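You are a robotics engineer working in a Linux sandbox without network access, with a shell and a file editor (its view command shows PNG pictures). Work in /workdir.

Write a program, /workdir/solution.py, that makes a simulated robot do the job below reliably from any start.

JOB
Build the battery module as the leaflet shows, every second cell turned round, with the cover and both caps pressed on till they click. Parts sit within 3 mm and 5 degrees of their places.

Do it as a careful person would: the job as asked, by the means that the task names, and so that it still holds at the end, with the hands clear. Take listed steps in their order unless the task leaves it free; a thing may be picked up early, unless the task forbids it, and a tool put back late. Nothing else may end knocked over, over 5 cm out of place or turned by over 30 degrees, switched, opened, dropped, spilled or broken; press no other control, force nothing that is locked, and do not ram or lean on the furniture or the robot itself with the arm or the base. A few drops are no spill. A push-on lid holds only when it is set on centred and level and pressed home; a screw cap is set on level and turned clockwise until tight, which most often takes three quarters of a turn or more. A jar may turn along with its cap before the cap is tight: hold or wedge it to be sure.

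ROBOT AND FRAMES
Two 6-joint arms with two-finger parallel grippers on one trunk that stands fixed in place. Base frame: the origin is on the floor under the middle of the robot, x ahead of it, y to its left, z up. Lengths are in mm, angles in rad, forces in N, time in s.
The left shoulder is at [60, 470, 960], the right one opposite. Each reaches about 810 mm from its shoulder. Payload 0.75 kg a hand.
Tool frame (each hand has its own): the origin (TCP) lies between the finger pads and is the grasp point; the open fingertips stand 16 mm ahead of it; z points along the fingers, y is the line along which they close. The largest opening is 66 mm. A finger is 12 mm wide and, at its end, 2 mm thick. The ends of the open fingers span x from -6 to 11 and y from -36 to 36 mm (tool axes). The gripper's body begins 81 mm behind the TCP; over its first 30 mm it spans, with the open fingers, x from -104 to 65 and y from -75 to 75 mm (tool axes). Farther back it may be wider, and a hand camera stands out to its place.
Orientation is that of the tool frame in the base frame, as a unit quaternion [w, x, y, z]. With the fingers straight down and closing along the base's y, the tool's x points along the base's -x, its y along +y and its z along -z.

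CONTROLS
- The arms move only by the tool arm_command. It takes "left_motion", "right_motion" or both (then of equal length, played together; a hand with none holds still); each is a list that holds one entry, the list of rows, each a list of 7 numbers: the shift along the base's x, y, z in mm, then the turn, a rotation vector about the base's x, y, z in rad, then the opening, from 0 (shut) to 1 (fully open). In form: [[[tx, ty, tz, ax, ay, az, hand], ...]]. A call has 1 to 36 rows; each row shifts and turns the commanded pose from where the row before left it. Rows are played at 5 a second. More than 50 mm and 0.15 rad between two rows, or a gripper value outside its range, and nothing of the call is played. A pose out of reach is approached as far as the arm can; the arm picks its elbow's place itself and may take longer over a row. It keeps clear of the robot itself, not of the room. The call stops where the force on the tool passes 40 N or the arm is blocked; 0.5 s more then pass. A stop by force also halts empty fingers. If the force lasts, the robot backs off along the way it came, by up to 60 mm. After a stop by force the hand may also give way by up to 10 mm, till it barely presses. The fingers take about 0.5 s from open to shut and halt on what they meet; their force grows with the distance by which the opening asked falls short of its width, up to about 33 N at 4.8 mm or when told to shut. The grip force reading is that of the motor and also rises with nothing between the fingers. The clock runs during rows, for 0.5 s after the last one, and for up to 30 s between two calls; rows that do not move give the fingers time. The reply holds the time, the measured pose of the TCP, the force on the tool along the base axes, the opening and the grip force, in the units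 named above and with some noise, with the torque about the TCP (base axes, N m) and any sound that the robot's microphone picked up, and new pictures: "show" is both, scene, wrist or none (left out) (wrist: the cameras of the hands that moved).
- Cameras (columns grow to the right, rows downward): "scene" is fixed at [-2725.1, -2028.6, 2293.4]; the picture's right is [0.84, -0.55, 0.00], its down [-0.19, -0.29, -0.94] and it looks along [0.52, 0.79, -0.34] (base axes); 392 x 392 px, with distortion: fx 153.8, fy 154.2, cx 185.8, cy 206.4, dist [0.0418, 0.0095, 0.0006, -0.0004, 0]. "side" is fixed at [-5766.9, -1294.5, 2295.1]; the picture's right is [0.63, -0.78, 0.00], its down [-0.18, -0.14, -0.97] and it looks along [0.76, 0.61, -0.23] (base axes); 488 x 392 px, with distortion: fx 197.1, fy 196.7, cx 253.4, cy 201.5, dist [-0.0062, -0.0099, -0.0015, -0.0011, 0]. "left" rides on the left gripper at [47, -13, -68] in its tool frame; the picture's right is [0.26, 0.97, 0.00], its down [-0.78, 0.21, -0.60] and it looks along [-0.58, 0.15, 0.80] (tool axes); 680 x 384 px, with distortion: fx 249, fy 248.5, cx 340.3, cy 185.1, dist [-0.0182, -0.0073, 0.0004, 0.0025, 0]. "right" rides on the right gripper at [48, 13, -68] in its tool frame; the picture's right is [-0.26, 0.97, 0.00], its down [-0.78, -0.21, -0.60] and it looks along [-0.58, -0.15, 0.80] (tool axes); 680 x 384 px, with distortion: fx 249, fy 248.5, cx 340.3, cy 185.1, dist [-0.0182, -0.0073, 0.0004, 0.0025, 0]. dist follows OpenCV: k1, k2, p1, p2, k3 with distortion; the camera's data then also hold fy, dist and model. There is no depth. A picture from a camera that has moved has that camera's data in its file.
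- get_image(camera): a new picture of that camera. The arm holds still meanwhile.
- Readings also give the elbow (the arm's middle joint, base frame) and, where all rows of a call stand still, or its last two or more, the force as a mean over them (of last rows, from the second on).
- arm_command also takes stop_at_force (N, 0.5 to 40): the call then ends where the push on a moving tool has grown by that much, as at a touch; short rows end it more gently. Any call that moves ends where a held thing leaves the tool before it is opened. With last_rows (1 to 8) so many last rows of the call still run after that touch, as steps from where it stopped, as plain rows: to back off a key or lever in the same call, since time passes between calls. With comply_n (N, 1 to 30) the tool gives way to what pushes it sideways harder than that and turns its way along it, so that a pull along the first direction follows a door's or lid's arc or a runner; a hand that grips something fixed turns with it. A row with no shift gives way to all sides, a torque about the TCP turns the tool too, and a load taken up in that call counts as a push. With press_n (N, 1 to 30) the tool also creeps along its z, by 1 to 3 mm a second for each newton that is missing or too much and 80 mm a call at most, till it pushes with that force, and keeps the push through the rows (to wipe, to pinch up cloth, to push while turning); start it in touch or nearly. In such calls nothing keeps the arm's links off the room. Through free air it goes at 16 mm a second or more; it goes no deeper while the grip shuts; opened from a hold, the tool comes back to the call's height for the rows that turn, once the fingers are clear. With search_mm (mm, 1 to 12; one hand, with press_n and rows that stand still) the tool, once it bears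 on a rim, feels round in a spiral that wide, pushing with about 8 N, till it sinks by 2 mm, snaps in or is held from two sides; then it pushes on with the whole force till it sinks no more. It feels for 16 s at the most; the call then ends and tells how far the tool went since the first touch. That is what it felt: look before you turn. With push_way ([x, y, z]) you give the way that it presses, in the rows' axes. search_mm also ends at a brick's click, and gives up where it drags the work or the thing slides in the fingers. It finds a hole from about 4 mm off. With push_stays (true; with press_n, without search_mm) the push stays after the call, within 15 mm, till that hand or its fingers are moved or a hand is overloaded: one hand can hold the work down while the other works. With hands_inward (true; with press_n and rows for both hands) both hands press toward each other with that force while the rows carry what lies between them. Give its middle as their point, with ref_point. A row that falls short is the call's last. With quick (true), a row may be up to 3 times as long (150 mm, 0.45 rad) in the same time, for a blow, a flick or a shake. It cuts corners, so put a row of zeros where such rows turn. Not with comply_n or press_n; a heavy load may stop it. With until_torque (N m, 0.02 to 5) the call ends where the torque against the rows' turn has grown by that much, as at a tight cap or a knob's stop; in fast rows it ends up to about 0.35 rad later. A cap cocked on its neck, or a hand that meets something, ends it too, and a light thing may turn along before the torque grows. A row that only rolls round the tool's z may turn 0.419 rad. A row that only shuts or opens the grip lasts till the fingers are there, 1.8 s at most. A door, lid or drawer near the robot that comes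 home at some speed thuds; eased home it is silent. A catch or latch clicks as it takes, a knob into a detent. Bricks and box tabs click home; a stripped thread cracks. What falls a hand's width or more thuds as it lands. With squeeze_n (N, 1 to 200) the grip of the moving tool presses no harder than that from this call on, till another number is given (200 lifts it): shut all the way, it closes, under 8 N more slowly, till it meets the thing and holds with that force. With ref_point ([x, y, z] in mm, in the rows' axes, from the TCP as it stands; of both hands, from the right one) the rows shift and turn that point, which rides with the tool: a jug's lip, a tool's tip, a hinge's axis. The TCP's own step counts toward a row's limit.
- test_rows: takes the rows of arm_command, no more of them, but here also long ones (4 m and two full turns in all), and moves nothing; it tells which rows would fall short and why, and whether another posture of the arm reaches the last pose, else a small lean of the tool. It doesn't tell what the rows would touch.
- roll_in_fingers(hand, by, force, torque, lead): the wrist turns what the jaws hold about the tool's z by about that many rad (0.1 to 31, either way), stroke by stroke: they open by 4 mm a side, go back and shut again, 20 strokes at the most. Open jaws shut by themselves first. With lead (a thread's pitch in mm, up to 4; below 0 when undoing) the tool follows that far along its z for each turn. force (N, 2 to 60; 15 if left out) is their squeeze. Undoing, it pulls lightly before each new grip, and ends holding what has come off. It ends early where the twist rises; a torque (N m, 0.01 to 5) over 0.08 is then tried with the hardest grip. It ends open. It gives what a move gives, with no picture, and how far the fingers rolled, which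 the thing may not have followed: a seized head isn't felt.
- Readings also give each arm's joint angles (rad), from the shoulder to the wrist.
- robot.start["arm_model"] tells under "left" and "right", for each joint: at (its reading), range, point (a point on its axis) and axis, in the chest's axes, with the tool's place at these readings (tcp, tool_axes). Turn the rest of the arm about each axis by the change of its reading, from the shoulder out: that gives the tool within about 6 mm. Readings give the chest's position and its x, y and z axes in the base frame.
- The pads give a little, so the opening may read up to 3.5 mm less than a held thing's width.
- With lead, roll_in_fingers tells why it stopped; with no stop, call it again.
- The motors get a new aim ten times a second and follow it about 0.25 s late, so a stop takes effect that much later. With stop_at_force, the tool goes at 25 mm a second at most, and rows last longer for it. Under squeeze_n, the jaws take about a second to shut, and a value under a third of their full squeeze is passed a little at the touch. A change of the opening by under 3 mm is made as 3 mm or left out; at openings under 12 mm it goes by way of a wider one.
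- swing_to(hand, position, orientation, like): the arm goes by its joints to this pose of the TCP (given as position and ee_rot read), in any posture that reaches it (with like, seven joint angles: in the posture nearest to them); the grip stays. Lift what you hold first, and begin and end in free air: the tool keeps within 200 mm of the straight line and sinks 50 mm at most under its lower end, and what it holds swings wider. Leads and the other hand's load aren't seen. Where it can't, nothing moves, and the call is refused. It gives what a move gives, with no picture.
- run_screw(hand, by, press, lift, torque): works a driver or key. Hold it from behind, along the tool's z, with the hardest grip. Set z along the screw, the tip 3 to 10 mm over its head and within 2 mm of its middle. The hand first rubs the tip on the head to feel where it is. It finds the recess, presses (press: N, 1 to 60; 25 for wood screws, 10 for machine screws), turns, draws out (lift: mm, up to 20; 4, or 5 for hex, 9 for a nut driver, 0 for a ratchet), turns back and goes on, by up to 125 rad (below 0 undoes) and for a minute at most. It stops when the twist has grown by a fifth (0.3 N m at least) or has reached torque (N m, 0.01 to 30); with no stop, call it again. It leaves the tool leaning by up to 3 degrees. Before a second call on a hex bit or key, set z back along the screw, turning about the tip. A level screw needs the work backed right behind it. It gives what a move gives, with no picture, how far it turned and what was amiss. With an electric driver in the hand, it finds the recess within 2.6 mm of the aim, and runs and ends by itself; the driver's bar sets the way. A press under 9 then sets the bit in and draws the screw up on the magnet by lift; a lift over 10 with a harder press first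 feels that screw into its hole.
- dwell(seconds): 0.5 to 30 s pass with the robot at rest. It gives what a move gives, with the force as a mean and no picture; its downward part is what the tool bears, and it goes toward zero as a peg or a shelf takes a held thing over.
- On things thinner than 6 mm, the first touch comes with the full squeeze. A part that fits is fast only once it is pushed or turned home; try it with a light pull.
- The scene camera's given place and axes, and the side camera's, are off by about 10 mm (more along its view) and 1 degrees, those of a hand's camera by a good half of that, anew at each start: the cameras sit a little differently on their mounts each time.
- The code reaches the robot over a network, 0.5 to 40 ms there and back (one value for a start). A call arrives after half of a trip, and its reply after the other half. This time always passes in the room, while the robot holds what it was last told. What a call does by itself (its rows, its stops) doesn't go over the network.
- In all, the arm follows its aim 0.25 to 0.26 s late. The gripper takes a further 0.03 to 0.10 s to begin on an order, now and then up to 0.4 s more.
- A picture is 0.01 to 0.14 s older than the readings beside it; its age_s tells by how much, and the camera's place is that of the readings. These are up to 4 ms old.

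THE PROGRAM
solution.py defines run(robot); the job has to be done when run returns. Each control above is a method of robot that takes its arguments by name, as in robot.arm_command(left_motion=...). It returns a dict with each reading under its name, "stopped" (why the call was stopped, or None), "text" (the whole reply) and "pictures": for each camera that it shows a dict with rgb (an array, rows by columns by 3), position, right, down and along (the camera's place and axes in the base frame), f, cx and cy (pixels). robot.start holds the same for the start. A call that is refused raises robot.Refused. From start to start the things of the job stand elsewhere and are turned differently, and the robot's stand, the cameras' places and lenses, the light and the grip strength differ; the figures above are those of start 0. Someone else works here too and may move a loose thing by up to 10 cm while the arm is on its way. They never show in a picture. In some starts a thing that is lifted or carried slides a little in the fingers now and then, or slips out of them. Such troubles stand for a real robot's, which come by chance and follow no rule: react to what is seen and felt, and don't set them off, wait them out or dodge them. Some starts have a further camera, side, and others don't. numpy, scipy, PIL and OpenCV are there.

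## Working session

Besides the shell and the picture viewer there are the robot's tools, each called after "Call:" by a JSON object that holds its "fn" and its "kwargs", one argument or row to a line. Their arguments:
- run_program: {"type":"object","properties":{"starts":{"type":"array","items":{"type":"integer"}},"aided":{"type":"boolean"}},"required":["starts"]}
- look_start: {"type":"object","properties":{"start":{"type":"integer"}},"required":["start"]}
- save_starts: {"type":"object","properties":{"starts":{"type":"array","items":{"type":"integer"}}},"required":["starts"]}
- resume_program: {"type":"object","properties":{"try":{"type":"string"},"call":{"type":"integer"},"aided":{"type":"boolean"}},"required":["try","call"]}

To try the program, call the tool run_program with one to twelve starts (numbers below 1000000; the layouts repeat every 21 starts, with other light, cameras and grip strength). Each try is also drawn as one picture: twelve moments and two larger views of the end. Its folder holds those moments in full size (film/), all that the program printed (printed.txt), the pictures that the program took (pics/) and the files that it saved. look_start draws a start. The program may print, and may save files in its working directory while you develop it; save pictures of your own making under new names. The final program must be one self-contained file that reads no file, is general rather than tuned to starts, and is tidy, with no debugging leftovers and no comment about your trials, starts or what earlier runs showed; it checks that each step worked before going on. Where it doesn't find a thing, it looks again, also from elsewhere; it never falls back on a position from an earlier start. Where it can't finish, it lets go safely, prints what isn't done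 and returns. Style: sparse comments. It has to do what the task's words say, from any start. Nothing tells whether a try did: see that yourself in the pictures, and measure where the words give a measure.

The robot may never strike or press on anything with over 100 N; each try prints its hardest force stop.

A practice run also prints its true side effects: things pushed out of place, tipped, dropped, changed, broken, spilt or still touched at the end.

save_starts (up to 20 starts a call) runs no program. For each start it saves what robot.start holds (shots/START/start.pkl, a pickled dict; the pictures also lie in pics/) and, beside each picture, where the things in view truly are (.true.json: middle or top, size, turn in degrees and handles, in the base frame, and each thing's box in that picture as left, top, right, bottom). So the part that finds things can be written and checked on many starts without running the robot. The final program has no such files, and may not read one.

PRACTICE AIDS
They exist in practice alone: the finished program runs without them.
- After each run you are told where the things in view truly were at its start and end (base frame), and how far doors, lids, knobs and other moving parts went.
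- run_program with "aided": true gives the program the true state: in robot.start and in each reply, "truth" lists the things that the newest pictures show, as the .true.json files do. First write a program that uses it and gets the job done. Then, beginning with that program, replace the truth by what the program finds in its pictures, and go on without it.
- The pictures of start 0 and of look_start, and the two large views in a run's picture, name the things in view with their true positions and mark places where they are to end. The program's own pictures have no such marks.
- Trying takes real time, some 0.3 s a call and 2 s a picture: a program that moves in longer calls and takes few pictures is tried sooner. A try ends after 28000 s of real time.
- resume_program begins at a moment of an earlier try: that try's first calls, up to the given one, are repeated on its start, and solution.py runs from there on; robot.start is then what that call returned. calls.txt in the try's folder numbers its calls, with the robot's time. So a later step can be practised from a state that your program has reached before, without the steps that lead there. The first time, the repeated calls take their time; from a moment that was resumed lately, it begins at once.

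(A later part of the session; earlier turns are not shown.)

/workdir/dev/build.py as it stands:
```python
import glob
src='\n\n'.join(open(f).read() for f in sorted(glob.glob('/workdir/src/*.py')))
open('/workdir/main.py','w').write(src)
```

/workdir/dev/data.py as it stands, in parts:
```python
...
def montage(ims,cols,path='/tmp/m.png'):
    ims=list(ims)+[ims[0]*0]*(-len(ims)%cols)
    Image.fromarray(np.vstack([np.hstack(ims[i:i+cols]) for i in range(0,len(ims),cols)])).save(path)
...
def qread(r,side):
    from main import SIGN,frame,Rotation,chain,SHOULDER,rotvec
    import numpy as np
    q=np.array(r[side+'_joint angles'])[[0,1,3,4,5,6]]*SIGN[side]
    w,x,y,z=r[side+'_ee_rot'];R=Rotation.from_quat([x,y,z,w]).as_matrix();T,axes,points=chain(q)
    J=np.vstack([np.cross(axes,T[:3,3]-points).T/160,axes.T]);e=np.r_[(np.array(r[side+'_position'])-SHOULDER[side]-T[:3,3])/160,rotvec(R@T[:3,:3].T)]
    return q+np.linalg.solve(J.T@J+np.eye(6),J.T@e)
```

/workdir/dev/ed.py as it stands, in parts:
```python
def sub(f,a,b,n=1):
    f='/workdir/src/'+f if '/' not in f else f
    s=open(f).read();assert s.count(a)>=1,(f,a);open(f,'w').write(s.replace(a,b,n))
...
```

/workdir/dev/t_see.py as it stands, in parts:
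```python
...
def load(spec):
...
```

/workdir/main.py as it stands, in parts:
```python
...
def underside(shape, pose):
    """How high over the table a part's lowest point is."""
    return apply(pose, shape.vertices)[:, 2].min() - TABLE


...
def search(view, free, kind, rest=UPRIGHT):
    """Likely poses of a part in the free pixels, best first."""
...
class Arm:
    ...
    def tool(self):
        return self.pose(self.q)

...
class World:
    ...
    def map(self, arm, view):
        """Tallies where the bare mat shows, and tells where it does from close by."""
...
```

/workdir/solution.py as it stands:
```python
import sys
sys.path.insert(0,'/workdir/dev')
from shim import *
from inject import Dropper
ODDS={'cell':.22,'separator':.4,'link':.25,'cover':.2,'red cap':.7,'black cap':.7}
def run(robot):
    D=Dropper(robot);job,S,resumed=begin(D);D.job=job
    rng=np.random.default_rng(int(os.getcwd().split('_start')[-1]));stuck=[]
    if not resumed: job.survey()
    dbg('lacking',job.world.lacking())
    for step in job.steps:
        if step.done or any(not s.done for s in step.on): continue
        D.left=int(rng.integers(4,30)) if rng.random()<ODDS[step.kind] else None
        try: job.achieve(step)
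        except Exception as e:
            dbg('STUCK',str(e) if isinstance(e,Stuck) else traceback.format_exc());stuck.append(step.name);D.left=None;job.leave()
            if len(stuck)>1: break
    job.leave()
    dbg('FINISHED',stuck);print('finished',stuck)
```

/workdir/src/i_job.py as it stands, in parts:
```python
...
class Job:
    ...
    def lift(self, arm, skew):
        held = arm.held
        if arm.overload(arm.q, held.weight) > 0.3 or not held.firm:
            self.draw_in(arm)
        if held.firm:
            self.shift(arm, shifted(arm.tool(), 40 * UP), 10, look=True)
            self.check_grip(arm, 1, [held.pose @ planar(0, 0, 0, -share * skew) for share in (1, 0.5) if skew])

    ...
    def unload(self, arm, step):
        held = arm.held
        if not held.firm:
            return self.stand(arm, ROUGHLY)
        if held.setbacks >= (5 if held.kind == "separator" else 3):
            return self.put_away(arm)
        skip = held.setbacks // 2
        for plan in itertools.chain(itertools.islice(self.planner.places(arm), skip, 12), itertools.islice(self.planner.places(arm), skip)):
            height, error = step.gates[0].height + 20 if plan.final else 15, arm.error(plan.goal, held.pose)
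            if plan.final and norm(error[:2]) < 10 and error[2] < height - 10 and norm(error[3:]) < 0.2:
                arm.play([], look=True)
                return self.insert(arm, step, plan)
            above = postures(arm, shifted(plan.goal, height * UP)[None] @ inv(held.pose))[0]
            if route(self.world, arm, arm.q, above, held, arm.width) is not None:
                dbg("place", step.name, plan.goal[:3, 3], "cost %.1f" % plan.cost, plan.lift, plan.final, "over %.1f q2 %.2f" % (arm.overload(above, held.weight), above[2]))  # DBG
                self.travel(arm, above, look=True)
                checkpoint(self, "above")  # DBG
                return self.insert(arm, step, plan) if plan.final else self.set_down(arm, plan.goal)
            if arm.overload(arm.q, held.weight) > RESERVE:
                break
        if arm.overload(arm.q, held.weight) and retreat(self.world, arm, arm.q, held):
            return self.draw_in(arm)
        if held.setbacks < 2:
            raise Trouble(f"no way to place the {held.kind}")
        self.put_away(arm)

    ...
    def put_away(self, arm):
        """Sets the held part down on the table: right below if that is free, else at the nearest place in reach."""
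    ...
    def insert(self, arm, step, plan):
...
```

```bash
cd /workdir/dev; sed -n 64,100p ../runs/041_start131/log.txt | cut -c1-190; cat inject.py; cat rep.py
```

```text
115 gate 18 (0.0 0.0) True [-0.9 0.0 3.6 | 0.2 -0.0 -0.0] [0.0 -0.5 -3.7 | 0.0 -0.4 -0.1]
115 end [0.0 -0.5 14.3 | 0.0 -0.4 -0.1] (3.4 3.0 -6.0)
119 placed 0.26 0.48 0.00 -0.03 true (0.0 0.5 0.0)
119 == cell 2 t=410 cpu=57 284MB
119 == cell 4 t=410 cpu=57 284MB
119 pick cell 4 left (496.9 94.6 740.0) cost 6.5 0 8 False tilt 30 28.00 over 1.4 q2 1.06 
125 at pick [-0.1 0.1 -0.6 | -0.1 -0.0 -0.0]
126 width 27.80 [-0.2 0.2 -0.4 | -0.2 0.2 -0.2]
126 draw in [2, 30, 4, 11] aside 0.00 (0.9 1.1) (0.7 1.4)
128   # arm_command 
128 TROUBLE INJECTED: the held thing left the tool
128 == cell 4 t=441 cpu=61 305MB
128 place cell 4 (295.0 -25.0 740.0) cost 4.9 0 False over 0.0 q2 1.50
130   # arm_command stopped in row 17 (left hand): the force on the tool passed its limit at 40 N (the readings are from after the stop); the commanded pose is now the measured one
130 TROUBLE stopped in row 17 (left hand): the force on the tool passed its limit at 40 N (the readings are from
130 == cell 4 t=446 cpu=62 305MB
130 place cell 4 (295.0 25.0 740.0) cost 4.9 0 False over 0.0 q2 1.32
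132   # arm_command stopped in row 3 (left hand): the force on the tool passed its limit at 40 N (the readings are from after the stop); the commanded pose is now the measured one
132 TROUBLE stopped in row 3 (left hand): the force on the tool passed its limit at 40 N (the readings are from 
132 == cell 4 t=448 cpu=63 305MB
132 place cell 4 (295.0 25.0 740.0) cost 4.9 0 False over 0.0 q2 1.32
140 == above t=503 cpu=63 305MB
140 slip? 0.22 0.96
140 grip 0.96 545 [1.3 0.7 -8.0 | 0.4 -1.2 0.5] 27.80
142 set down [297.7 25.3 741.3 | 0.6 0.0 -157.5]
144 == cell 4 t=511 cpu=63 305MB
144 pick cell 4 right (297.3 25.2 740.0) cost 1.9 0 8 True tilt 30 28.00 over 0.0 q2 1.50 
151 at pick [-1.1 -0.4 -0.4 | -0.0 0.0 0.3]
152 width 27.80 [-1.2 -0.3 -0.3 | 0.0 0.3 0.1]
153 grip 0.91 544 [0.2 0.8 0.0 | 0.6 0.0 0.1] 27.80
153 == cell 4 t=544 cpu=67 305MB
153 place cell 4 (554.5 -144.2 753.1) cost 1.4 15.50 True over 0.6 q2 1.15
154 == above t=552 cpu=67 305MB
154 grip 0.90 541 [0.1 -0.2 -0.0 | -0.1 -0.0 0.0] 27.80
156 gate 95 (0.0 0.0) True [-0.3 -1.0 2.7 | -0.2 -0.1 0.4] [1.4 0.1 -5.6 | 0.2 -0.8 0.1]
158 gate 56 (0.0 0.0) True [-0.4 0.1 3.9 | -0.2 -0.2 0.0] [1.2 -0.6 -4.8 | 0.1 -0.8 0.2]
160 gate 18 (0.0 0.0) True [-0.4 -1.2 3.5 | -0.2 -0.0 0.1] [1.4 -0.1 -4.5 | 0.2 -0.7 0.0]
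"""practice only: opens the fingers in mid-move, to try the recovery from drops"""
import numpy as np
class Dropper:
    def __init__(s,robot): s.r=robot;s.start=robot.start;s.Refused=robot.Refused;s.left=None;s.job=None
    def __getattr__(s,k): return getattr(s.r,k)
    def arm_command(s,**kw):
        key=[k for k in kw if k.endswith('_motion')][0];side=key[:-7];rows=kw[key][0]
        arm=s.job and next(a for a in s.job.arms if a.side==side)
        if s.left is None or not arm.held or not arm.held.firm or rows[-1][6]>0: return s.r.arm_command(**kw)
        if s.left>=len(rows):
            s.left-=len(rows);return s.r.arm_command(**kw)
        k,s.left=s.left,None;w=min((arm.width+7)/66,1)
        rows=rows[:k]+[r[:6]+[w] for r in (rows[k:k+2]+[[0.]*7]*2)[:2]]
        s.r.arm_command(show='none',**{key:[rows[:36]]})
        s.r.arm_command(show='none',**{key:[[[0.]*6+[w]]*3]})
        r=s.r.arm_command(show='none',**{key:[[[0.]*7]*4]});r=dict(r);r['stopped']='INJECTED: the held thing left the tool'
        return r
import sys,glob,re,collections
for d in sorted(glob.glob(f'/workdir/runs/{sys.argv[1]}*_start*')):
    try: L=open(d+'/log.txt').read().split('\n')
    except OSError: continue
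    ck=[l for l in L if ' == ' in l]
    c=collections.OrderedDict()
    for l in L:
        for k,p in (('F40','  # .*40 N'),('blocked','  # .*blocked'),('DROP','DROPPED'),('reach','TROUBLE out of reach'),('thud','heard:(?! snap$)'),('moved',' moved'),('hunt',' hunt '),('slip?',r'slip\?'),('locate',' locate '),('UNDO','UNDO'),('LYING','LYING'),('setdown','set down')):
            if re.search(p,l): c.setdefault(k,[]).append(l.split()[0])
        m=re.search(r'TROUBLE (?!stopped|out of reach)(.*)',l)
        if m: c.setdefault(m.group(1)[:40],[]).append(l.split()[0])
    err=[l for l in L if re.match(r'\S*(Error|Stuck|Trouble)',l)]
    print('##',d.split('/')[-1],'FINISHED' if any('FINISHED' in l for l in L) else 'FAILED '+' '.join(err[-1:])[:70],'|',ck[-1] if ck else '','gates',sum(' gate ' in l for l in L))
    if c: print('    '+'; '.join(f"{k}x{len(v)}@{','.join(v[:4])}" for k,v in c.items()))
```

```bash
cd /workdir; python3 - <<'EOF'
import sys;sys.path.insert(0,'dev')
from ed import *
sub('i_job.py','''            return self.put_away(arm)
        skip =''','''            return self.put_away(arm)
        if held.setbacks and underside(held.shape, arm.tool() @ held.pose) < 3:
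            self.lift(arm, 0)
        skip =''')
EOF
python3 dev/build.py
cat > dev/final.py <<'EOF'
"""writes the self-contained program: final.py [target]"""
import glob,sys,re,ast
src='\n\n'.join(open(f).read() for f in sorted(glob.glob('/workdir/src/*.py')))
src=''.join(l for l in src.splitlines(True) if not l.rstrip().endswith('# DBG'))
ast.parse(src);assert not re.search(r'\b(dbg|snap\(|checkpoint|TRACE|DBG)',src)
open(sys.argv[1] if len(sys.argv)>1 else '/workdir/solution.py','w').write(src);print(len(src.splitlines()),'lines',max(map(len,src.splitlines())),'wide')
EOF
python3 dev/final.py; python3 -m pyflakes solution.py 2>&1 | head; sed -n 1,30p src/a_geometry.py; cd dev; (time Q=1 python3 fake.py plain 0:1 3 10) 2>&1 | tail; cp -r ../src /tmp/src_042
```

```text
2354 lines 162 wide
python3.13: No module named pyflakes
"""Builds the battery module: four cells, three separators, three links, the cover and two caps.

Parts are found with the hand cameras and measured by fitting their drawn edges to the pictures.
The same sightings calibrate the arms. Every part is carried with a grasp that suits both its pick
and its place, by way of the table where no single grasp does. Lengths are in mm, angles in rad.
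"""
import itertools
from collections import namedtuple
from contextlib import suppress
from functools import lru_cache

import cv2
import numpy as np
from scipy.spatial import ConvexHull
from scipy.spatial.transform import Rotation

TABLE = 740.0
UP = np.array([0.0, 0.0, 1.0])


class Trouble(Exception):
    """Something did not work and may be tried again."""


class Stuck(Exception):
    """The job cannot go on."""


# ---------------------------------------------------------------- frames

  File "/workdir/dev/fake.py", line 61, in <module>
    job=load(glob.glob(f'/workdir/runs/*_start{run}')[0].split('/')[-1]);CUR.update(job=job,calls=0,warn=None);OUT.clear();t0=time.time();what=''
  File "/workdir/dev/fake.py", line 40, in load
    job=pickle.load(open(sorted(glob.glob(f'/workdir/runs/{run}/ck/*'))[0],'rb'))[1];job.steps=leaflet_steps();job.eyes=[];job.world.fallen=set()
                         ~~~~~~~~~~~~~~~~~~~~~~~~~~~~~~~~~~~~~~~~~~~~~~^^^
IndexError: list index out of range

real	0m0.471s
user	0m0.413s
sys	0m0.056s
```

```bash
cd /workdir/dev; ls ../runs | tr '\n' ' '; df -h /workdir | tail -1; (time Q=1 python3 fake.py plain 0:1 126 129 131) 2>&1 | tail -8
```

```text
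002_start1 003_start7 004_start1 005_start6 006_start13 006_start15 008_start20 009_start10 009_start14 009_start19 009_start4 009_start8 009_start9 010_start3 011_start4 011_start8 012_start14 012_start2 012_start7 013_start7 014_start4 015_start13 015_start4 015_start8 016_start8 017_start8 018_start8 019_start8 020_start8 021_start8 022_start8 023_start8 024_start8 025_start8 026_start8 027_start8 028_start21 028_start22 028_start23 028_start24 028_start25 028_start26 029_start22 030_start22 031_start22 032_start22 032_start25 032_start30 032_start31 033_start22 033_start25 033_start30 033_start31 034_start42 034_start43 034_start44 034_start45 034_start46 034_start48 034_start49 034_start52 035_start63 035_start68 035_start71 035_start72 035_start74 035_start75 035_start76 035_start77 036_start71 037_start78 037_start79 037_start80 037_start81 037_start82 037_start83 037_start93 037_start95 038_start100 038_start101 038_start106 038_start109 038_start112 039_start95 040_start95 041_start126 041_start127 041_start128 041_start129 041_start130 041_start131 041_start132 041_start133 /dev/vda        252G   16G   66G  19% /

real	4m13.528s
user	4m9.880s
sys	0m2.323s
```

Call:
{"fn": "run_program", "kwargs": {
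  "starts": [1000,1001,1002,1003,1004,1005,1006,1007],
  "aided": false
}}

```text
start 1000: the program ran to its end; ended at 1274 s after 431 calls; force stops 0; side effects: none; picture: runs/042_start1000/film.png
truly, at the start (base frame, mm): slim prismatic cell middle [360.0, -91.0, 795.0], turned -3.0 degrees; slim prismatic cell middle [533.0, 84.0, 795.0], turned 106.0 degrees; slim prismatic cell middle [496.0, 229.0, 795.0], turned 2.0 degrees; slim prismatic cell middle [541.0, 390.0, 795.0], turned -174.0 degrees; cell separator middle [406.0, -252.0, 792.0], turned -67.0 degrees; push-on link middle [598.0, -441.0, 748.0], turned 126.0 degrees; cell separator middle [430.0, -307.0, 792.0], turned -67.0 degrees; push-on link middle [604.0, -115.0, 748.0], turned -77.0 degrees; cell separator middle [453.0, -363.0, 792.0], turned -67.0 degrees; push-on link middle [294.0, -313.0, 748.0], turned 56.0 degrees; module cover middle [565.0, -318.0, 765.0], turned -90.0 degrees; red terminal cap middle [378.0, 210.0, 751.0], turned 134.0 degrees; module case middle [455.0, -100.0, 798.0], turned -90.0 degrees; separator stand middle [430.0, -307.0, 755.0], turned -67.0 degrees; leaflet middle [755.0, -182.0, 873.0], turned -91.0 degrees
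truly, at the end (base frame, mm): slim prismatic cell middle [455.0, -50.0, 808.0], turned -90.0 degrees; slim prismatic cell middle [456.0, -150.0, 808.0], turned 90.0 degrees; slim prismatic cell middle [456.0, -116.0, 808.0], turned -90.0 degrees; slim prismatic cell middle [454.0, -83.0, 808.0], turned 90.0 degrees; cell separator middle [454.0, -66.0, 819.0], turned -90.0 degrees; cell separator middle [455.0, -99.0, 819.0], turned -90.0 degrees; cell separator middle [454.0, -134.0, 819.0], turned -90.0 degrees; module cover middle [455.0, -100.0, 866.0], turned -90.0 degrees; black terminal cap middle [425.0, -50.0, 878.0], turned -49.0 degrees; red terminal cap middle [425.0, -149.0, 878.0], turned -20.0 degrees; separator stand middle [430.0, -308.0, 755.0], turned -67.0 degrees
The battery module is built.

start 1001: the program ran to its end; ended at 1152 s after 403 calls; force stops 0; side effects: none; picture: runs/042_start1001/film.png
truly, at the start (base frame, mm): slim prismatic cell middle [385.0, -376.0, 795.0], turned 180.0 degrees; slim prismatic cell middle [494.0, -77.0, 795.0], turned -61.0 degrees; slim prismatic cell middle [614.0, -24.0, 795.0], turned 128.0 degrees; slim prismatic cell middle [326.0, 152.0, 795.0], turned -27.0 degrees; cell separator middle [563.0, -433.0, 792.0], turned -110.0 degrees; push-on link middle [295.0, -413.0, 748.0], turned -38.0 degrees; cell separator middle [542.0, -489.0, 792.0], turned -110.0 degrees; push-on link middle [588.0, -668.0, 748.0], turned 95.0 degrees; cell separator middle [522.0, -545.0, 792.0], turned -110.0 degrees; push-on link middle [670.0, -511.0, 748.0], turned 56.0 degrees; module cover middle [313.0, -664.0, 765.0], turned -169.0 degrees; black terminal cap middle [527.0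, 280.0, 751.0], turned 159.0 degrees; red terminal cap middle [443.0, 294.0, 751.0], turned -159.0 degrees; module case middle [505.0, -250.0, 798.0], turned -90.0 degrees; separator stand middle [542.0, -489.0, 755.0], turned -110.0 degrees
truly, at the end (base frame, mm): slim prismatic cell middle [504.0, -200.0, 808.0], turned -90.0 degrees; slim prismatic cell middle [505.0, -267.0, 808.0], turned -90.0 degrees; slim prismatic cell middle [504.0, -299.0, 808.0], turned 90.0 degrees; slim prismatic cell middle [504.0, -233.0, 808.0], turned 90.0 degrees; cell separator middle [503.0, -283.0, 819.0], turned -90.0 degrees; cell separator middle [505.0, -251.0, 819.0], turned -90.0 degrees; module cover middle [504.0, -250.0, 866.0], turned -90.0 degrees; black terminal cap middle [475.0, -200.0, 878.0], turned -52.0 degrees; red terminal cap middle [474.0, -299.0, 878.0], turned 81.0 degrees; separator stand middle [542.0, -489.0, 755.0], turned -110.0 degrees; module case middle [504.0, -250.0, 798.0], turned -90.0 degrees
The battery module is built.

start 1002: the program ran to its end; ended at 1254 s after 429 calls; force stops 0; side effects: none; picture: runs/042_start1002/film.png
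truly, at the start (base frame, mm): slim prismatic cell middle [328.0, -27.0, 795.0], turned -104.0 degrees; slim prismatic cell middle [596.0, 172.0, 795.0], turned -166.0 degrees; slim prismatic cell middle [350.0, 152.0, 795.0], turned 177.0 degrees; slim prismatic cell middle [653.0, 388.0, 795.0], turned -140.0 degrees; cell separator middle [429.0, -204.0, 792.0], turned -98.0 degrees; push-on link middle [234.0, -189.0, 748.0], turned -57.0 degrees; cell separator middle [421.0, -263.0, 792.0], turned -98.0 degrees; push-on link middle [331.0, -160.0, 748.0], turned 81.0 degrees; cell separator middle [413.0, -323.0, 792.0], turned -98.0 degrees; module cover middle [554.0, -331.0, 765.0], turned -76.0 degrees; black terminal cap middle [580.0, 271.0, 751.0], turned 7.0 degrees; red terminal cap middle [521.0, 457.0, 751.0], turned -86.0 degrees; module case middle [455.0, -50.0, 798.0], turned -90.0 degrees; separator stand middle [421.0, -263.0, 755.0], turned -98.0 degrees
truly, at the end (base frame, mm): slim prismatic cell middle [455.0, -66.0, 808.0], turned -90.0 degrees; slim prismatic cell middle [454.0, -100.0, 808.0], turned 90.0 degrees; slim prismatic cell middle [454.0, -33.0, 808.0], turned 90.0 degrees; cell separator middle [454.0, -50.0, 819.0], turned 90.0 degrees; cell separator middle [454.0, -82.0, 819.0], turned -90.0 degrees; module cover middle [454.0, -50.0, 866.0], turned -90.0 degrees; black terminal cap middle [424.0, 0.0, 878.0], turned -53.0 degrees; red terminal cap middle [425.0, -99.0, 878.0], turned 123.0 degrees; separator stand middle [421.0, -265.0, 755.0], turned -98.0 degrees
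The battery module is built.

start 1003: the program ran to its end; ended at 2739 s after 1167 calls; force stops 1, the hardest at 40 N; side effects: none; picture: runs/042_start1003/film.png
truly, at the start (base frame, mm): slim prismatic cell middle [440.0, -217.0, 795.0], turned 42.0 degrees; slim prismatic cell middle [689.0, 106.0, 795.0], turned -46.0 degrees; slim prismatic cell middle [460.0, 203.0, 795.0], turned 5.0 degrees; slim prismatic cell middle [510.0, 411.0, 795.0], turned -66.0 degrees; cell separator middle [612.0, -187.0, 792.0], turned -119.0 degrees; push-on link middle [414.0, -311.0, 748.0], turned -136.0 degrees; cell separator middle [582.0, -239.0, 792.0], turned -119.0 degrees; push-on link middle [503.0, -426.0, 748.0], turned -82.0 degrees; cell separator middle [553.0, -291.0, 792.0], turned -119.0 degrees; push-on link middle [553.0, -403.0, 748.0], turned 86.0 degrees; module cover middle [774.0, -341.0, 765.0], turned 160.0 degrees; black terminal cap middle [528.0, 288.0, 751.0], turned -136.0 degrees; module case middle [555.0, 0.0, 798.0], turned -90.0 degrees; separator stand middle [582.0, -239.0, 755.0], turned -119.0 degrees
truly, at the end (base frame, mm): slim prismatic cell middle [554.0, -17.0, 808.0], turned -90.0 degrees; slim prismatic cell middle [554.0, -50.0, 808.0], turned 90.0 degrees; slim prismatic cell middle [554.0, 16.0, 808.0], turned 90.0 degrees; slim prismatic cell middle [554.0, 49.0, 808.0], turned -90.0 degrees; module cover middle [554.0, 0.0, 866.0], turned -90.0 degrees; black terminal cap middle [433.0, 170.0, 751.0], turned -28.0 degrees; red terminal cap middle [609.0, 490.0, 751.0], turned -148.0 degrees
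Stopped: the black cap does not get into its place
Not done: black cap, red cap

start 1004: the program ran to its end; ended at 1562 s after 478 calls; force stops 0; side effects: none; picture: runs/042_start1004/film.png
truly, at the start (base frame, mm): slim prismatic cell middle [362.0, -89.0, 795.0], turned -100.0 degrees; slim prismatic cell middle [612.0, 125.0, 795.0], turned -84.0 degrees; slim prismatic cell middle [572.0, 267.0, 795.0], turned -110.0 degrees; slim prismatic cell middle [489.0, 329.0, 795.0], turned -96.0 degrees; cell separator middle [527.0, -189.0, 792.0], turned -62.0 degrees; push-on link middle [351.0, -421.0, 748.0], turned 111.0 degrees; cell separator middle [555.0, -242.0, 792.0], turned -62.0 degrees; push-on link middle [701.0, -364.0, 748.0], turned -58.0 degrees; cell separator middle [583.0, -296.0, 792.0], turned -62.0 degrees; push-on link middle [327.0, -233.0, 748.0], turned -80.0 degrees; module cover middle [590.0, -454.0, 765.0], turned 87.0 degrees; black terminal cap middle [642.0, 486.0, 751.0], turned 79.0 degrees; red terminal cap middle [599.0, 335.0, 751.0], turned -75.0 degrees; module case middle [505.0, 0.0, 798.0], turned -90.0 degrees; separator stand middle [555.0, -242.0, 755.0], turned -62.0 degrees
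truly, at the end (base frame, mm): slim prismatic cell middle [504.0, -17.0, 808.0], turned -90.0 degrees; slim prismatic cell middle [504.0, -50.0, 808.0], turned 90.0 degrees; slim prismatic cell middle [505.0, 50.0, 808.0], turned -90.0 degrees; slim prismatic cell middle [504.0, 17.0, 808.0], turned 90.0 degrees; cell separator middle [503.0, -34.0, 819.0], turned -90.0 degrees; cell separator middle [503.0, -1.0, 819.0], turned -90.0 degrees; module cover middle [504.0, 0.0, 866.0], turned -90.0 degrees; black terminal cap middle [475.0, 50.0, 878.0], turned 20.0 degrees; red terminal cap middle [474.0, -49.0, 878.0], turned -48.0 degrees; separator stand middle [555.0, -243.0, 755.0], turned -63.0 degrees
The battery module is built.

start 1005: the program ran to its end; ended at 532 s after 186 calls; force stops 1, the hardest at 40 N; side effects: none; picture: runs/042_start1005/film.png
truly, at the start (base frame, mm): slim prismatic cell middle [618.0, 193.0, 795.0], turned 120.0 degrees; slim prismatic cell middle [449.0, 180.0, 795.0], turned -137.0 degrees; slim prismatic cell middle [720.0, 323.0, 795.0], turned -29.0 degrees; slim prismatic cell middle [509.0, 360.0, 795.0], turned -11.0 degrees; cell separator middle [487.0, -156.0, 792.0], turned -83.0 degrees; push-on link middle [398.0, -298.0, 748.0], turned 176.0 degrees; cell separator middle [494.0, -215.0, 792.0], turned -83.0 degrees; push-on link middle [609.0, -144.0, 748.0], turned 149.0 degrees; cell separator middle [502.0, -275.0, 792.0], turned -83.0 degrees; push-on link middle [349.0, -382.0, 748.0], turned 152.0 degrees; module cover middle [655.0, -313.0, 765.0], turned 94.0 degrees; black terminal cap middle [434.0, 531.0, 751.0], turned 168.0 degrees; module case middle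 [555.0, 0.0, 798.0], turned -90.0 degrees; separator stand middle [494.0, -215.0, 755.0], turned -83.0 degrees
truly, at the end (base frame, mm): slim prismatic cell middle [556.0, 19.0, 827.0], turned 90.0 degrees; slim prismatic cell middle [555.0, -17.0, 808.0], turned -90.0 degrees; slim prismatic cell middle [720.0, 323.0, 795.0], turned -29.0 degrees; slim prismatic cell middle [556.0, 50.0, 808.0], turned -90.0 degrees; cell separator middle [487.0, -156.0, 792.0], turned -83.0 degrees; push-on link middle [398.0, -298.0, 748.0], turned 176.0 degrees; cell separator middle [494.0, -215.0, 792.0], turned -83.0 degrees; cell separator middle [502.0, -275.0, 792.0], turned -83.0 degrees; push-on link middle [349.0, -382.0, 748.0], turned 152.0 degrees; module cover middle [655.0, -313.0, 765.0], turned 94.0 degrees; separator stand middle [494.0, -215.0, 755.0], turned -83.0 degrees
Stopped: the cell 2 does not get into its place
Not done: cell 2, cell 4, separator 1, separator 2, separator 3, link 1-2, link 3-4, link 2-3, cover, black cap, red cap

start 1006: the program ran to its end; ended at 1953 s after 684 calls; force stops 0; side effects: none; picture: runs/042_start1006/film.png
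truly, at the start (base frame, mm): slim prismatic cell middle [361.0, -74.0, 795.0], turned -92.0 degrees; slim prismatic cell middle [449.0, 76.0, 795.0], turned 7.0 degrees; slim prismatic cell middle [546.0, 106.0, 795.0], turned -116.0 degrees; slim prismatic cell middle [475.0, 374.0, 795.0], turned 168.0 degrees; cell separator middle [555.0, -242.0, 792.0], turned -72.0 degrees; push-on link middle [688.0, -277.0, 748.0], turned -131.0 degrees; cell separator middle [574.0, -299.0, 792.0], turned -72.0 degrees; push-on link middle [430.0, -344.0, 748.0], turned -82.0 degrees; cell separator middle [593.0, -356.0, 792.0], turned -72.0 degrees; push-on link middle [679.0, -456.0, 748.0], turned -98.0 degrees; module cover middle [352.0, -178.0, 765.0], turned -175.0 degrees; black terminal cap middle [688.0, 251.0, 751.0], turned 153.0 degrees; red terminal cap middle [543.0, 398.0, 751.0], turned -50.0 degrees; module case middle [555.0, -100.0, 798.0], turned -90.0 degrees; separator stand middle [574.0, -299.0, 755.0], turned -72.0 degrees
truly, at the end (base frame, mm): slim prismatic cell middle [555.0, -50.0, 808.0], turned -90.0 degrees; slim prismatic cell middle [554.0, -117.0, 808.0], turned -90.0 degrees; slim prismatic cell middle [554.0, -150.0, 808.0], turned 90.0 degrees; slim prismatic cell middle [554.0, -83.0, 808.0], turned 90.0 degrees; cell separator middle [554.0, -100.0, 819.0], turned -90.0 degrees; cell separator middle [554.0, -133.0, 819.0], turned -90.0 degrees; cell separator middle [555.0, -67.0, 819.0], turned -90.0 degrees; module cover middle [555.0, -100.0, 866.0], turned -90.0 degrees; red terminal cap middle [525.0, -150.0, 878.0], turned 40.0 degrees; separator stand middle [574.0, -299.0, 755.0], turned -72.0 degrees
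The battery module is built.

start 1007: the program ran to its end; ended at 1464 s after 484 calls; force stops 0; side effects: none; picture: runs/042_start1007/film.png
truly, at the start (base frame, mm): slim prismatic cell middle [662.0, -144.0, 795.0], turned -9.0 degrees; slim prismatic cell middle [487.0, 97.0, 795.0], turned -87.0 degrees; slim prismatic cell middle [381.0, 63.0, 795.0], turned -85.0 degrees; slim prismatic cell middle [562.0, 406.0, 795.0], turned 167.0 degrees; cell separator middle [518.0, -258.0, 792.0], turned -121.0 degrees; push-on link middle [662.0, -431.0, 748.0], turned 166.0 degrees; cell separator middle [487.0, -310.0, 792.0], turned -121.0 degrees; push-on link middle [373.0, -561.0, 748.0], turned -102.0 degrees; cell separator middle [456.0, -361.0, 792.0], turned -121.0 degrees; push-on link middle [548.0, -482.0, 748.0], turned 91.0 degrees; module cover middle [668.0, -300.0, 765.0], turned 65.0 degrees; black terminal cap middle [498.0, 187.0, 751.0], turned -63.0 degrees; red terminal cap middle [556.0, 310.0, 751.0], turned -40.0 degrees; module case middle [555.0, -100.0, 798.0], turned -90.0 degrees; separator stand middle [487.0, -310.0, 755.0], turned -121.0 degrees
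truly, at the end (base frame, mm): slim prismatic cell middle [554.0, -84.0, 808.0], turned 90.0 degrees; slim prismatic cell middle [555.0, -50.0, 808.0], turned -90.0 degrees; slim prismatic cell middle [555.0, -117.0, 808.0], turned -90.0 degrees; cell separator middle [555.0, -100.0, 819.0], turned 90.0 degrees; cell separator middle [556.0, -68.0, 819.0], turned 90.0 degrees; module cover middle [555.0, -100.0, 866.0], turned -90.0 degrees; red terminal cap middle [525.0, -150.0, 878.0], turned -41.0 degrees; separator stand middle [486.0, -312.0, 755.0], turned -122.0 degrees
The battery module is built.
```

```bash
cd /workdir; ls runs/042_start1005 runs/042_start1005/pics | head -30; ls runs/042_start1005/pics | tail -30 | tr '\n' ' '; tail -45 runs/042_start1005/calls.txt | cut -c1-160
```

```text
runs/042_start1005:
calls.txt
film
film.png
pics
printed.txt
solution.py

runs/042_start1005/pics:
000_left.json
000_left.png
000_right.json
000_right.png
000_scene.json
000_scene.png
000_side.json
000_side.png
003_left.json
003_left.png
005_left.json
005_left.png
006_left.json
006_left.png
008_left.json
008_left.png
012_left.json
012_left.png
013_left.json
013_left.png
015_left.json
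121_left.json 121_left.png 129_left.json 129_left.png 135_left.json 135_left.png 143_left.json 143_left.png 153_left.json 153_left.png 157_left.json 157_left.png 162_left.json 162_left.png 167_left.json 167_left.png 173_left.json 173_left.png 182_left.json 182_left.png 187_left.json 187_left.png 188_left.json 188_left.png 195_left.json 195_left.png 205_left.json 205_left.png 215_left.json 215_left.png 142 414.2 s arm_command
143 415.5 s arm_command
144 416.8 s arm_command
145 418.2 s arm_command
146 419.5 s arm_command
147 421.2 s arm_command
148 422.9 s arm_command
149 425.9 s arm_command
150 427.2 s arm_command
151 429.0 s arm_command
152 430.9 s arm_command
153 432.7 s arm_command
154 436.2 s arm_command
155 437.6 s arm_command
156 438.9 s arm_command
157 440.2 s arm_command
158 441.5 s arm_command
159 443.2 s arm_command
160 445.1 s arm_command
161 448.4 s arm_command
162 449.9 s arm_command
163 451.2 s arm_command
164 452.5 s arm_command
165 453.8 s arm_command
166 455.1 s arm_command
167 456.4 s arm_command
168 458.1 s arm_command
169 459.5 s arm_command
170 462.5 s arm_command
171 463.8 s arm_command
172 465.1 s arm_command
173 466.6 s arm_command
174 467.9 s arm_command
175 469.3 s arm_command
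176 470.6 s arm_command
177 472.3 s arm_command
178 474.2 s arm_command
179 477.7 s arm_command
180 508.4 s swing_to
181 511.5 s arm_command
182 513.0 s arm_command
183 520.8 s arm_command
184 528.5 s arm_command
185 530.8 s arm_command
186 532.3 s arm_command
```

```bash
cd /workdir; cat dev/sol_std.py; python3 - <<'EOF'
import sys;sys.path.insert(0,'dev')
from data import *
fs=sorted(glob.glob('runs/042_start1005/pics/*_left.png'))[-12:]
ims=[]
for f in fs:
    im=np.ascontiguousarray(np.array(Image.open(f).convert('RGB'))[::-1,::-1][:,100:580]);im=cv2.resize(im,(300,240),interpolation=cv2.INTER_AREA);cv2.putText(im,f.split('/')[-1][:3],(3,12),0,.45,(255,255,255),1);ims.append(im)
montage(ims,4)
EOF
```

```text
import sys
sys.path.insert(0,'/workdir/dev')
from shim import *
def run(robot):
    job,S,resumed=begin(robot)
    try:
        if not resumed: job.survey()
        dbg('lacking',job.world.lacking(),[b[0][:3,3] for b in job.world.boards])
        for step in job.steps:
            if not step.done: job.achieve(step)
        job.leave()
        dbg('FINISHED');print('finished')
    except Exception: dbg(traceback.format_exc());print(traceback.format_exc()[-40:])
```

View /tmp/m.png

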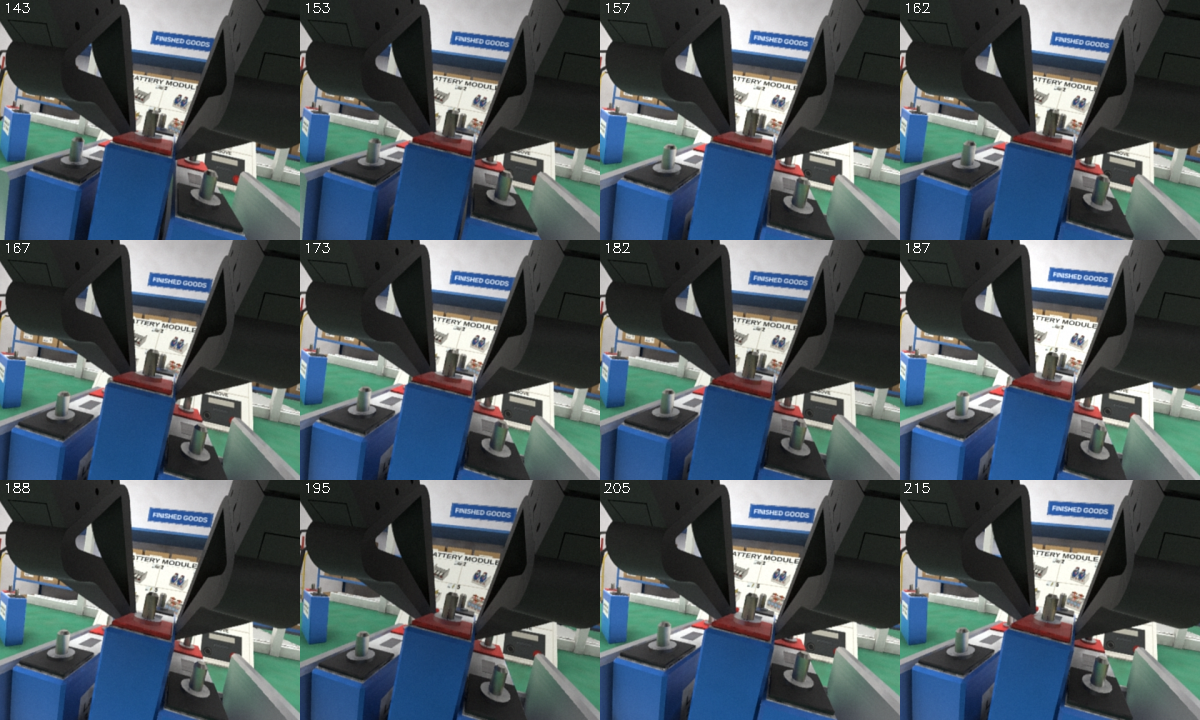

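```bash
cd /workdir; cp solution.py /tmp/final_042.py; cp dev/sol_std.py solution.py; python3 dev/build.py
```

```text
(no output)
```

Call:
{"fn": "run_program", "kwargs": {
  "starts": [1003,1005],
  "aided": true
}}

```text
start 1003: the program ran to its end; ended at 1964 s after 709 calls; force stops 0; side effects: none; picture: runs/043_start1003/film.png
truly, at the start (base frame, mm): slim prismatic cell middle [440.0, -217.0, 795.0], turned 42.0 degrees; slim prismatic cell middle [689.0, 106.0, 795.0], turned -46.0 degrees; slim prismatic cell middle [460.0, 203.0, 795.0], turned 5.0 degrees; slim prismatic cell middle [510.0, 411.0, 795.0], turned -66.0 degrees; cell separator middle [612.0, -187.0, 792.0], turned -119.0 degrees; push-on link middle [414.0, -311.0, 748.0], turned -136.0 degrees; cell separator middle [582.0, -239.0, 792.0], turned -119.0 degrees; push-on link middle [503.0, -426.0, 748.0], turned -82.0 degrees; cell separator middle [553.0, -291.0, 792.0], turned -119.0 degrees; push-on link middle [553.0, -403.0, 748.0], turned 86.0 degrees; module cover middle [774.0, -341.0, 765.0], turned 160.0 degrees; black terminal cap middle [528.0, 288.0, 751.0], turned -136.0 degrees; module case middle [555.0, 0.0, 798.0], turned -90.0 degrees; separator stand middle [582.0, -239.0, 755.0], turned -119.0 degrees
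truly, at the end (base frame, mm): slim prismatic cell middle [554.0, -17.0, 808.0], turned -90.0 degrees; slim prismatic cell middle [554.0, -51.0, 808.0], turned 90.0 degrees; slim prismatic cell middle [554.0, 49.0, 808.0], turned -90.0 degrees; cell separator middle [554.0, -35.0, 819.0], turned -90.0 degrees; module cover middle [555.0, -1.0, 866.0], turned -90.0 degrees; black terminal cap middle [525.0, 49.0, 878.0], turned 105.0 degrees; red terminal cap middle [525.0, -50.0, 878.0], turned -149.0 degrees
finished

start 1005: the program ran to its end; ended at 2245 s after 786 calls; force stops 0; side effects: none; picture: runs/043_start1005/film.png
truly, at the start (base frame, mm): slim prismatic cell middle [618.0, 193.0, 795.0], turned 120.0 degrees; slim prismatic cell middle [449.0, 180.0, 795.0], turned -137.0 degrees; slim prismatic cell middle [720.0, 323.0, 795.0], turned -29.0 degrees; slim prismatic cell middle [509.0, 360.0, 795.0], turned -11.0 degrees; cell separator middle [487.0, -156.0, 792.0], turned -83.0 degrees; push-on link middle [398.0, -298.0, 748.0], turned 176.0 degrees; cell separator middle [494.0, -215.0, 792.0], turned -83.0 degrees; push-on link middle [609.0, -144.0, 748.0], turned 149.0 degrees; cell separator middle [502.0, -275.0, 792.0], turned -83.0 degrees; push-on link middle [349.0, -382.0, 748.0], turned 152.0 degrees; module cover middle [655.0, -313.0, 765.0], turned 94.0 degrees; black terminal cap middle [434.0, 531.0, 751.0], turned 168.0 degrees; module case middle [555.0, 0.0, 798.0], turned -90.0 degrees; separator stand middle [494.0, -215.0, 755.0], turned -83.0 degrees
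truly, at the end (base frame, mm): slim prismatic cell middle [554.0, 17.0, 808.0], turned 90.0 degrees; slim prismatic cell middle [554.0, -17.0, 808.0], turned -90.0 degrees; slim prismatic cell middle [554.0, -50.0, 808.0], turned 90.0 degrees; cell separator middle [554.0, 33.0, 819.0], turned -90.0 degrees; cell separator middle [555.0, 1.0, 819.0], turned -90.0 degrees; cell separator middle [556.0, -34.0, 819.0], turned -90.0 degrees; module cover middle [554.0, 0.0, 866.0], turned -90.0 degrees; black terminal cap middle [524.0, 50.0, 878.0], turned -133.0 degrees; red terminal cap middle [524.0, -49.0, 878.0], turned 141.0 degrees; separator stand middle [494.0, -217.0, 755.0], turned -83.0 degrees
finished
```

```bash
cd /workdir; python3 dev/rep.py 043; grep -n " gate \| pick \| place \|weak\|TROUBLE\| end \|placed" runs/043_start1005/log.txt | sed -n 1,75p | cut -d: -f2- | cut -c1-130
```

```text
## 043_start1003 FINISHED | 693 == red cap t=1914 cpu=177 388MB gates 51
    slip?x14@108,227,245,254; setdownx3@130,151,418; movedx2@136,468; the cell does not go inx1@254; the separator does not show clearlyx2@376,381
## 043_start1005 FINISHED | 768 == red cap t=2192 cpu=197 387MB gates 55
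    setdownx3@125,428,565; slip?x3@148,586,605; the separator does not show clearlyx3@165,173,179; huntx2@173,516; the separator does not go inx1@248; locatex1@283; UNDOx1@283; LYINGx1@283; missed the linkx1@516; the red cap does not go inx1@757
22 pick cell 1 left (505.4 360.0 740.0) cost 3.2 0 8 True tilt 50 28.00 over 0.0 q2 1.44 
28 at pick [0.3 -0.4 0.3 | 0.1 0.1 -0.1]
30 place cell 1 (551.2 48.0 753.0) cost 1.9 15.50 True over 1.7 q2 1.09
34 gate 95 (0.0 0.0) True [-0.5 -0.2 3.9 | -0.1 0.2 -0.0] [-1.0 1.7 -7.3 | 0.6 0.8 -0.2]
37 gate 56 (0.0 0.0) True [0.6 -1.6 3.0 | -0.1 0.1 0.1] [-1.6 1.2 -9.2 | 0.7 0.9 0.4]
40 gate 18 (0.0 0.0) True [0.3 -0.2 3.5 | 0.2 0.0 0.1] [-2.2 0.6 -6.9 | 0.6 0.8 0.0]
40 end [-2.2 1.2 11.1 | 1.8 0.8 0.1] (-3.0 5.7 -6.4)
44 placed 0.72 2.25 0.02 1.39 true (0.0 -0.5 0.0)
44 pick cell 3 left (448.2 178.3 740.0) cost 5.8 0 8 True tilt 65 28.00 over 0.0 q2 2.31 
51 at pick [-0.4 -0.7 -1.1 | 0.0 -0.1 -0.1]
53 place cell 3 (551.6 -19.5 753.0) cost 3.0 0 True over 2.9 q2 0.85
59 gate 95 (0.0 0.0) True [1.5 0.6 2.7 | -0.2 0.2 0.2] [-0.5 2.4 -6.3 | 0.7 0.6 0.3]
67 gate 56 (0.0 0.0) True [0.1 -1.0 3.5 | 0.2 -0.1 0.4] [-0.6 1.3 -4.7 | 0.6 0.1 0.6]
69 gate 18 (0.0 0.0) True [-0.3 -0.2 1.6 | 0.2 0.3 0.2] [-0.9 1.2 -4.8 | 0.6 0.5 0.2]
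70 end [0.0 1.1 0.4 | 0.2 -0.1 0.2] (-3.4 7.3 -5.9)
74 placed 0.79 0.85 0.01 0.16 true (0.0 -0.5 0.0)
74 pick cell 2 left (616.8 189.5 739.9) cost 6.3 0 8 True tilt 50 28.00 over 1.9 q2 1.05 
85 at pick [-1.8 1.0 -2.2 | -0.3 -0.3 0.0]
91 place cell 2 (551.2 13.4 753.0) cost 3.9 15.50 True over 2.5 q2 0.84
95 gate 95 (0.0 0.0) True [-1.2 1.6 3.1 | 0.2 0.0 0.1] [0.2 -1.1 -9.4 | -1.0 -0.8 0.2]
97 gate 56 (0.0 0.0) True [0.0 1.0 2.6 | -0.2 -0.2 0.1] [-0.3 -2.9 -10.1 | -1.0 -0.5 0.2]
100 gate 18 (0.0 0.0) True [-1.6 0.7 3.7 | -0.0 -0.1 0.2] [-1.5 -0.6 -3.9 | -0.2 -0.1 0.2]
100 end [-1.5 -0.6 14.1 | -0.2 -0.1 0.2] (13.7 -18.4 -2.4)
104 placed 0.40 0.37 0.00 0.22 true (0.0 -0.5 0.0)
104 pick cell 4 left (719.2 319.4 740.0) cost 13.5 -0.45 26 False tilt 55 28.00 over 3.0 q2 0.87 
114 at pick [1.0 -0.0 1.2 | 0.2 -0.3 0.1]
121 place cell 4 (295.0 50.0 740.0) cost 6.8 0 False over 0.0 q2 1.21
127 pick cell 4 right (296.2 49.2 740.0) cost 3.7 0 8 True tilt 45 28.00 over 0.1 q2 1.53 
133 at pick [0.5 0.1 0.4 | 0.2 -0.0 -0.0]
135 place cell 4 (550.7 -52.5 753.1) cost 2.4 15.50 True over 1.9 q2 0.97
141 gate 95 (0.0 0.0) True [-0.9 -0.8 4.1 | -0.4 0.0 0.1] [0.8 -0.0 -3.9 | 0.2 -0.4 -0.1]
145 gate 56 (0.0 0.0) True [-0.5 -0.3 2.1 | 0.3 0.0 0.1] [1.1 0.9 -6.4 | 0.9 -0.6 0.2]
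147 gate 18 (0.0 0.0) True [0.4 -0.2 4.0 | -0.0 -0.0 0.0] [1.4 -0.2 -0.6 | 0.3 -0.4 0.1]
156 gate 18 (-0.5 -0.5) True [-0.9 -0.7 1.9 | 0.2 0.0 0.1] [0.7 0.2 -4.0 | 0.4 -0.3 -0.2]
156 end [1.2 1.3 14.0 | 1.6 -0.3 -0.2] (7.8 9.0 -7.4)
160 placed 0.37 0.48 0.01 -0.05 true (0.0 -0.5 0.0)
160 pick separator 1 right (483.3 -159.1 746.0) cost 5.5 0 8 True tilt 70 3 over 0.0 q2 2.02 
165 TROUBLE the separator does not show clearly
165 pick separator 1 right (490.0 -218.4 746.0) cost 5.6 0 8 True tilt 75 3 over 0.0 q2 2.18 
173 TROUBLE the separator does not show clearly
173 pick separator 1 right (497.0 -278.0 746.0) cost 6.2 0 8 True tilt 65 3 over 0.0 q2 2.29 
179 TROUBLE the separator does not show clearly
179 pick separator 1 right (483.0 -158.8 746.0) cost 6.8 0 8 True tilt 70 3 over 0.0 q2 2.02 
186 at pick [-0.3 1.1 0.5 | 0.5 -0.2 -0.2]
188 place separator 1 (551.4 30.1 773.1) cost 2.6 26 True over 0.0 q2 0.74
192 gate 76.50 (0.0 0.0) True [1.3 0.4 3.1 | 0.0 -0.1 -0.2] [1.2 -0.9 -2.3 | -0.7 -0.6 0.2]
197 gate 76.50 (-0.5 0.0) True [0.3 0.1 1.9 | -0.6 -0.2 0.1] [0.9 0.9 -1.8 | -0.5 -0.5 0.1]
206 gate 76.50 (0.0 -1.5) False [1.8 0.8 13.2 | 0.8 -0.5 0.1] [0.5 -1.7 -2.0 | -0.5 0.3 0.2]
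212 gate 76.50 (0.0 2.0) True [-0.0 2.9 3.2 | 0.1 0.2 0.0] [-0.1 2.6 -0.3 | -0.1 0.1 -0.0]
220 gate 76.50 (-0.5 -2.5) True [-0.3 -1.9 2.7 | 0.3 -0.0 -0.2] [-0.8 -2.5 -2.1 | -0.2 -0.1 -0.1]
229 gate 76.50 (0.0 1.5) False [0.8 2.7 5.3 | 0.6 -0.1 -0.3] [0.8 1.0 -2.1 | -0.4 -0.1 -0.1]
238 gate 76.50 (-1.0 0.5) True [-0.7 0.5 4.1 | 0.1 -0.5 0.0] [-0.3 -0.2 -2.6 | -0.7 -0.2 0.3]
247 gate 76.50 (0.0 -2.5) False [2.0 -1.6 -1.5 | -0.8 0.1 -0.1] [2.8 -2.6 -2.2 | -1.2 -0.7 0.1]
248 TROUBLE the separator does not go in
256 gate 76.50 (0.0 0.0) True [0.3 0.4 2.8 | -0.4 0.0 0.2] [-0.1 -0.1 -5.6 | -0.7 0.3 0.1]
264 gate 36 (0.0 0.0) True [-0.0 0.2 2.9 | -0.0 -0.1 0.0] [-1.3 -0.9 -5.0 | -0.4 0.4 -0.1]
265 end [4.2 -1.0 33.3 | -0.1 -0.6 0.1] (-5.5 -10.3 0.5)
270 placed 0.00 0.17 0.00 0.03 true (-7.0 -1.0 -1.0)
283 pick separator 1 left (563.5 30.2 791.2) cost 3.7 0 3 True tilt 75 3 over 0.0 q2 1.34 LYING
289 at pick [0.6 -0.4 -1.1 | 0.1 -0.2 0.3]
291 place separator 1 (551.4 30.2 773.0) cost 0.7 4 True over 0.0 q2 0.95
294 gate 76.50 (0.0 0.0) True [0.0 -0.4 1.8 | 0.3 0.2 0.2] [-0.8 -0.5 -11.7 | 1.1 1.0 0.1]
296 gate 36 (0.0 0.0) True [1.4 0.1 2.0 | 0.3 0.2 0.1] [-1.7 2.0 -8.5 | 1.1 0.8 0.2]
297 end [0.1 0.1 2.5 | 0.2 0.3 -0.0] (2.6 -3.1 -2.0)
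301 placed 0.24 0.25 0.00 -0.21 true (0.0 0.0 0.0)
301 pick separator 2 right (489.9 -218.6 746.0) cost 3.5 0 8 True tilt 55 3 over 0.0 q2 2.12 
310 at pick [-0.6 0.2 -1.0 | 0.0 0.5 -0.0]
312 place separator 2 (551.5 -2.6 773.1) cost 1.5 14 True over 0.0 q2 0.83
317 gate 76.50 (0.0 0.0) True [1.7 -0.1 3.1 | -0.0 -0.0 -0.0] [2.1 -0.0 1.8 | -0.3 0.0 -0.1]
325 gate 76.50 (-0.5 0.5) True [-1.2 1.2 2.7 | 0.3 0.0 -0.2] [-2.2 -0.2 -0.0 | -0.1 0.3 -0.4]
334 gate 76.50 (-0.5 -1.0) True [-0.2 -0.7 4.3 | -0.4 0.2 0.3] [-0.2 -1.9 -1.9 | -1.0 0.2 0.2]
343 gate 76.50 (0.5 1.5) False [1.8 2.0 -1.6 | -0.8 -0.0 0.3] [2.4 1.6 -2.2 | -0.8 -0.3 0.3]
352 gate 76.50 (0.0 0.0) False [1.1 1.3 1.9 | -0.5 0.2 -0.1] [-0.2 -0.6 -8.6 | -1.0 0.7 -0.6]
354 gate 36 (0.0 0.0) True [0.6 -0.2 3.3 | -0.1 0.2 -0.2] [-1.3 -1.5 -6.3 | -0.5 0.6 -0.1]
355 end [1.0 0.8 20.9 | 0.5 -0.3 -0.0] (-12.1 -17.6 0.6)
```

```bash
cd /workdir; ls runs/042_start1003/pics/*.png | wc -l; python3 - <<'EOF'
import sys;sys.path.insert(0,'dev')
from data import *
fs=sorted(glob.glob('runs/042_start1003/pics/*t.png'),key=lambda f:int(f.split('/')[-1].split('_')[0]))
P=[]
for f in fs:
    d=json.load(open(f[:-4]+'.json'));P.append(d['position'])
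P=np.array(P);n=[int(f.split('/')[-1].split('_')[0]) for f in fs]
print(' '.join(f"{a}{f.split('_')[-1][0]}:{p[0]:.0f},{p[1]:.0f},{p[2]:.0f}" for a,f,p in list(zip(n,fs,P))[-135:][::3]))
sel=fs[-125:][::11]
ims=[]
for f in sel:
    im=np.ascontiguousarray(np.array(Image.open(f).convert('RGB'))[::-1,::-1][70:310,190:490]);cv2.putText(im,f.split('/')[-1][:6],(3,12),0,.45,(255,255,0),1);ims.append(im)
montage(ims,4)
EOF
```

```text
175
218r:467,-35,882 247r:470,-34,888 275r:471,-33,892 296r:512,-193,838 316r:509,-117,873 322r:447,-221,870 329r:446,-224,827 356r:428,9,882 370r:528,-53,1032 387r:528,-50,1014 398r:526,-52,1014 413r:527,-49,1015 435r:456,-421,873 450l:372,53,803 474l:562,62,987 487r:494,-22,907 506r:562,-467,883 527r:539,-64,1003 552r:729,-356,897 598r:536,-43,1045 611r:436,-82,1025 640l:542,210,844 661l:468,107,938 688l:467,108,938 716l:468,106,939 735l:447,77,938 763l:444,77,936 790l:445,76,938 814l:332,17,852 838l:443,80,937 865l:441,82,935 893l:441,83,932 912l:441,81,932 939l:437,80,934 967l:439,81,930 989l:324,23,849 1009l:468,144,848 1028l:269,107,850 1051l:440,82,935 1079l:440,79,935 1106l:437,81,934 1125l:438,76,932 1153l:437,80,930 1180l:438,81,930 1201l:509,244,848
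```

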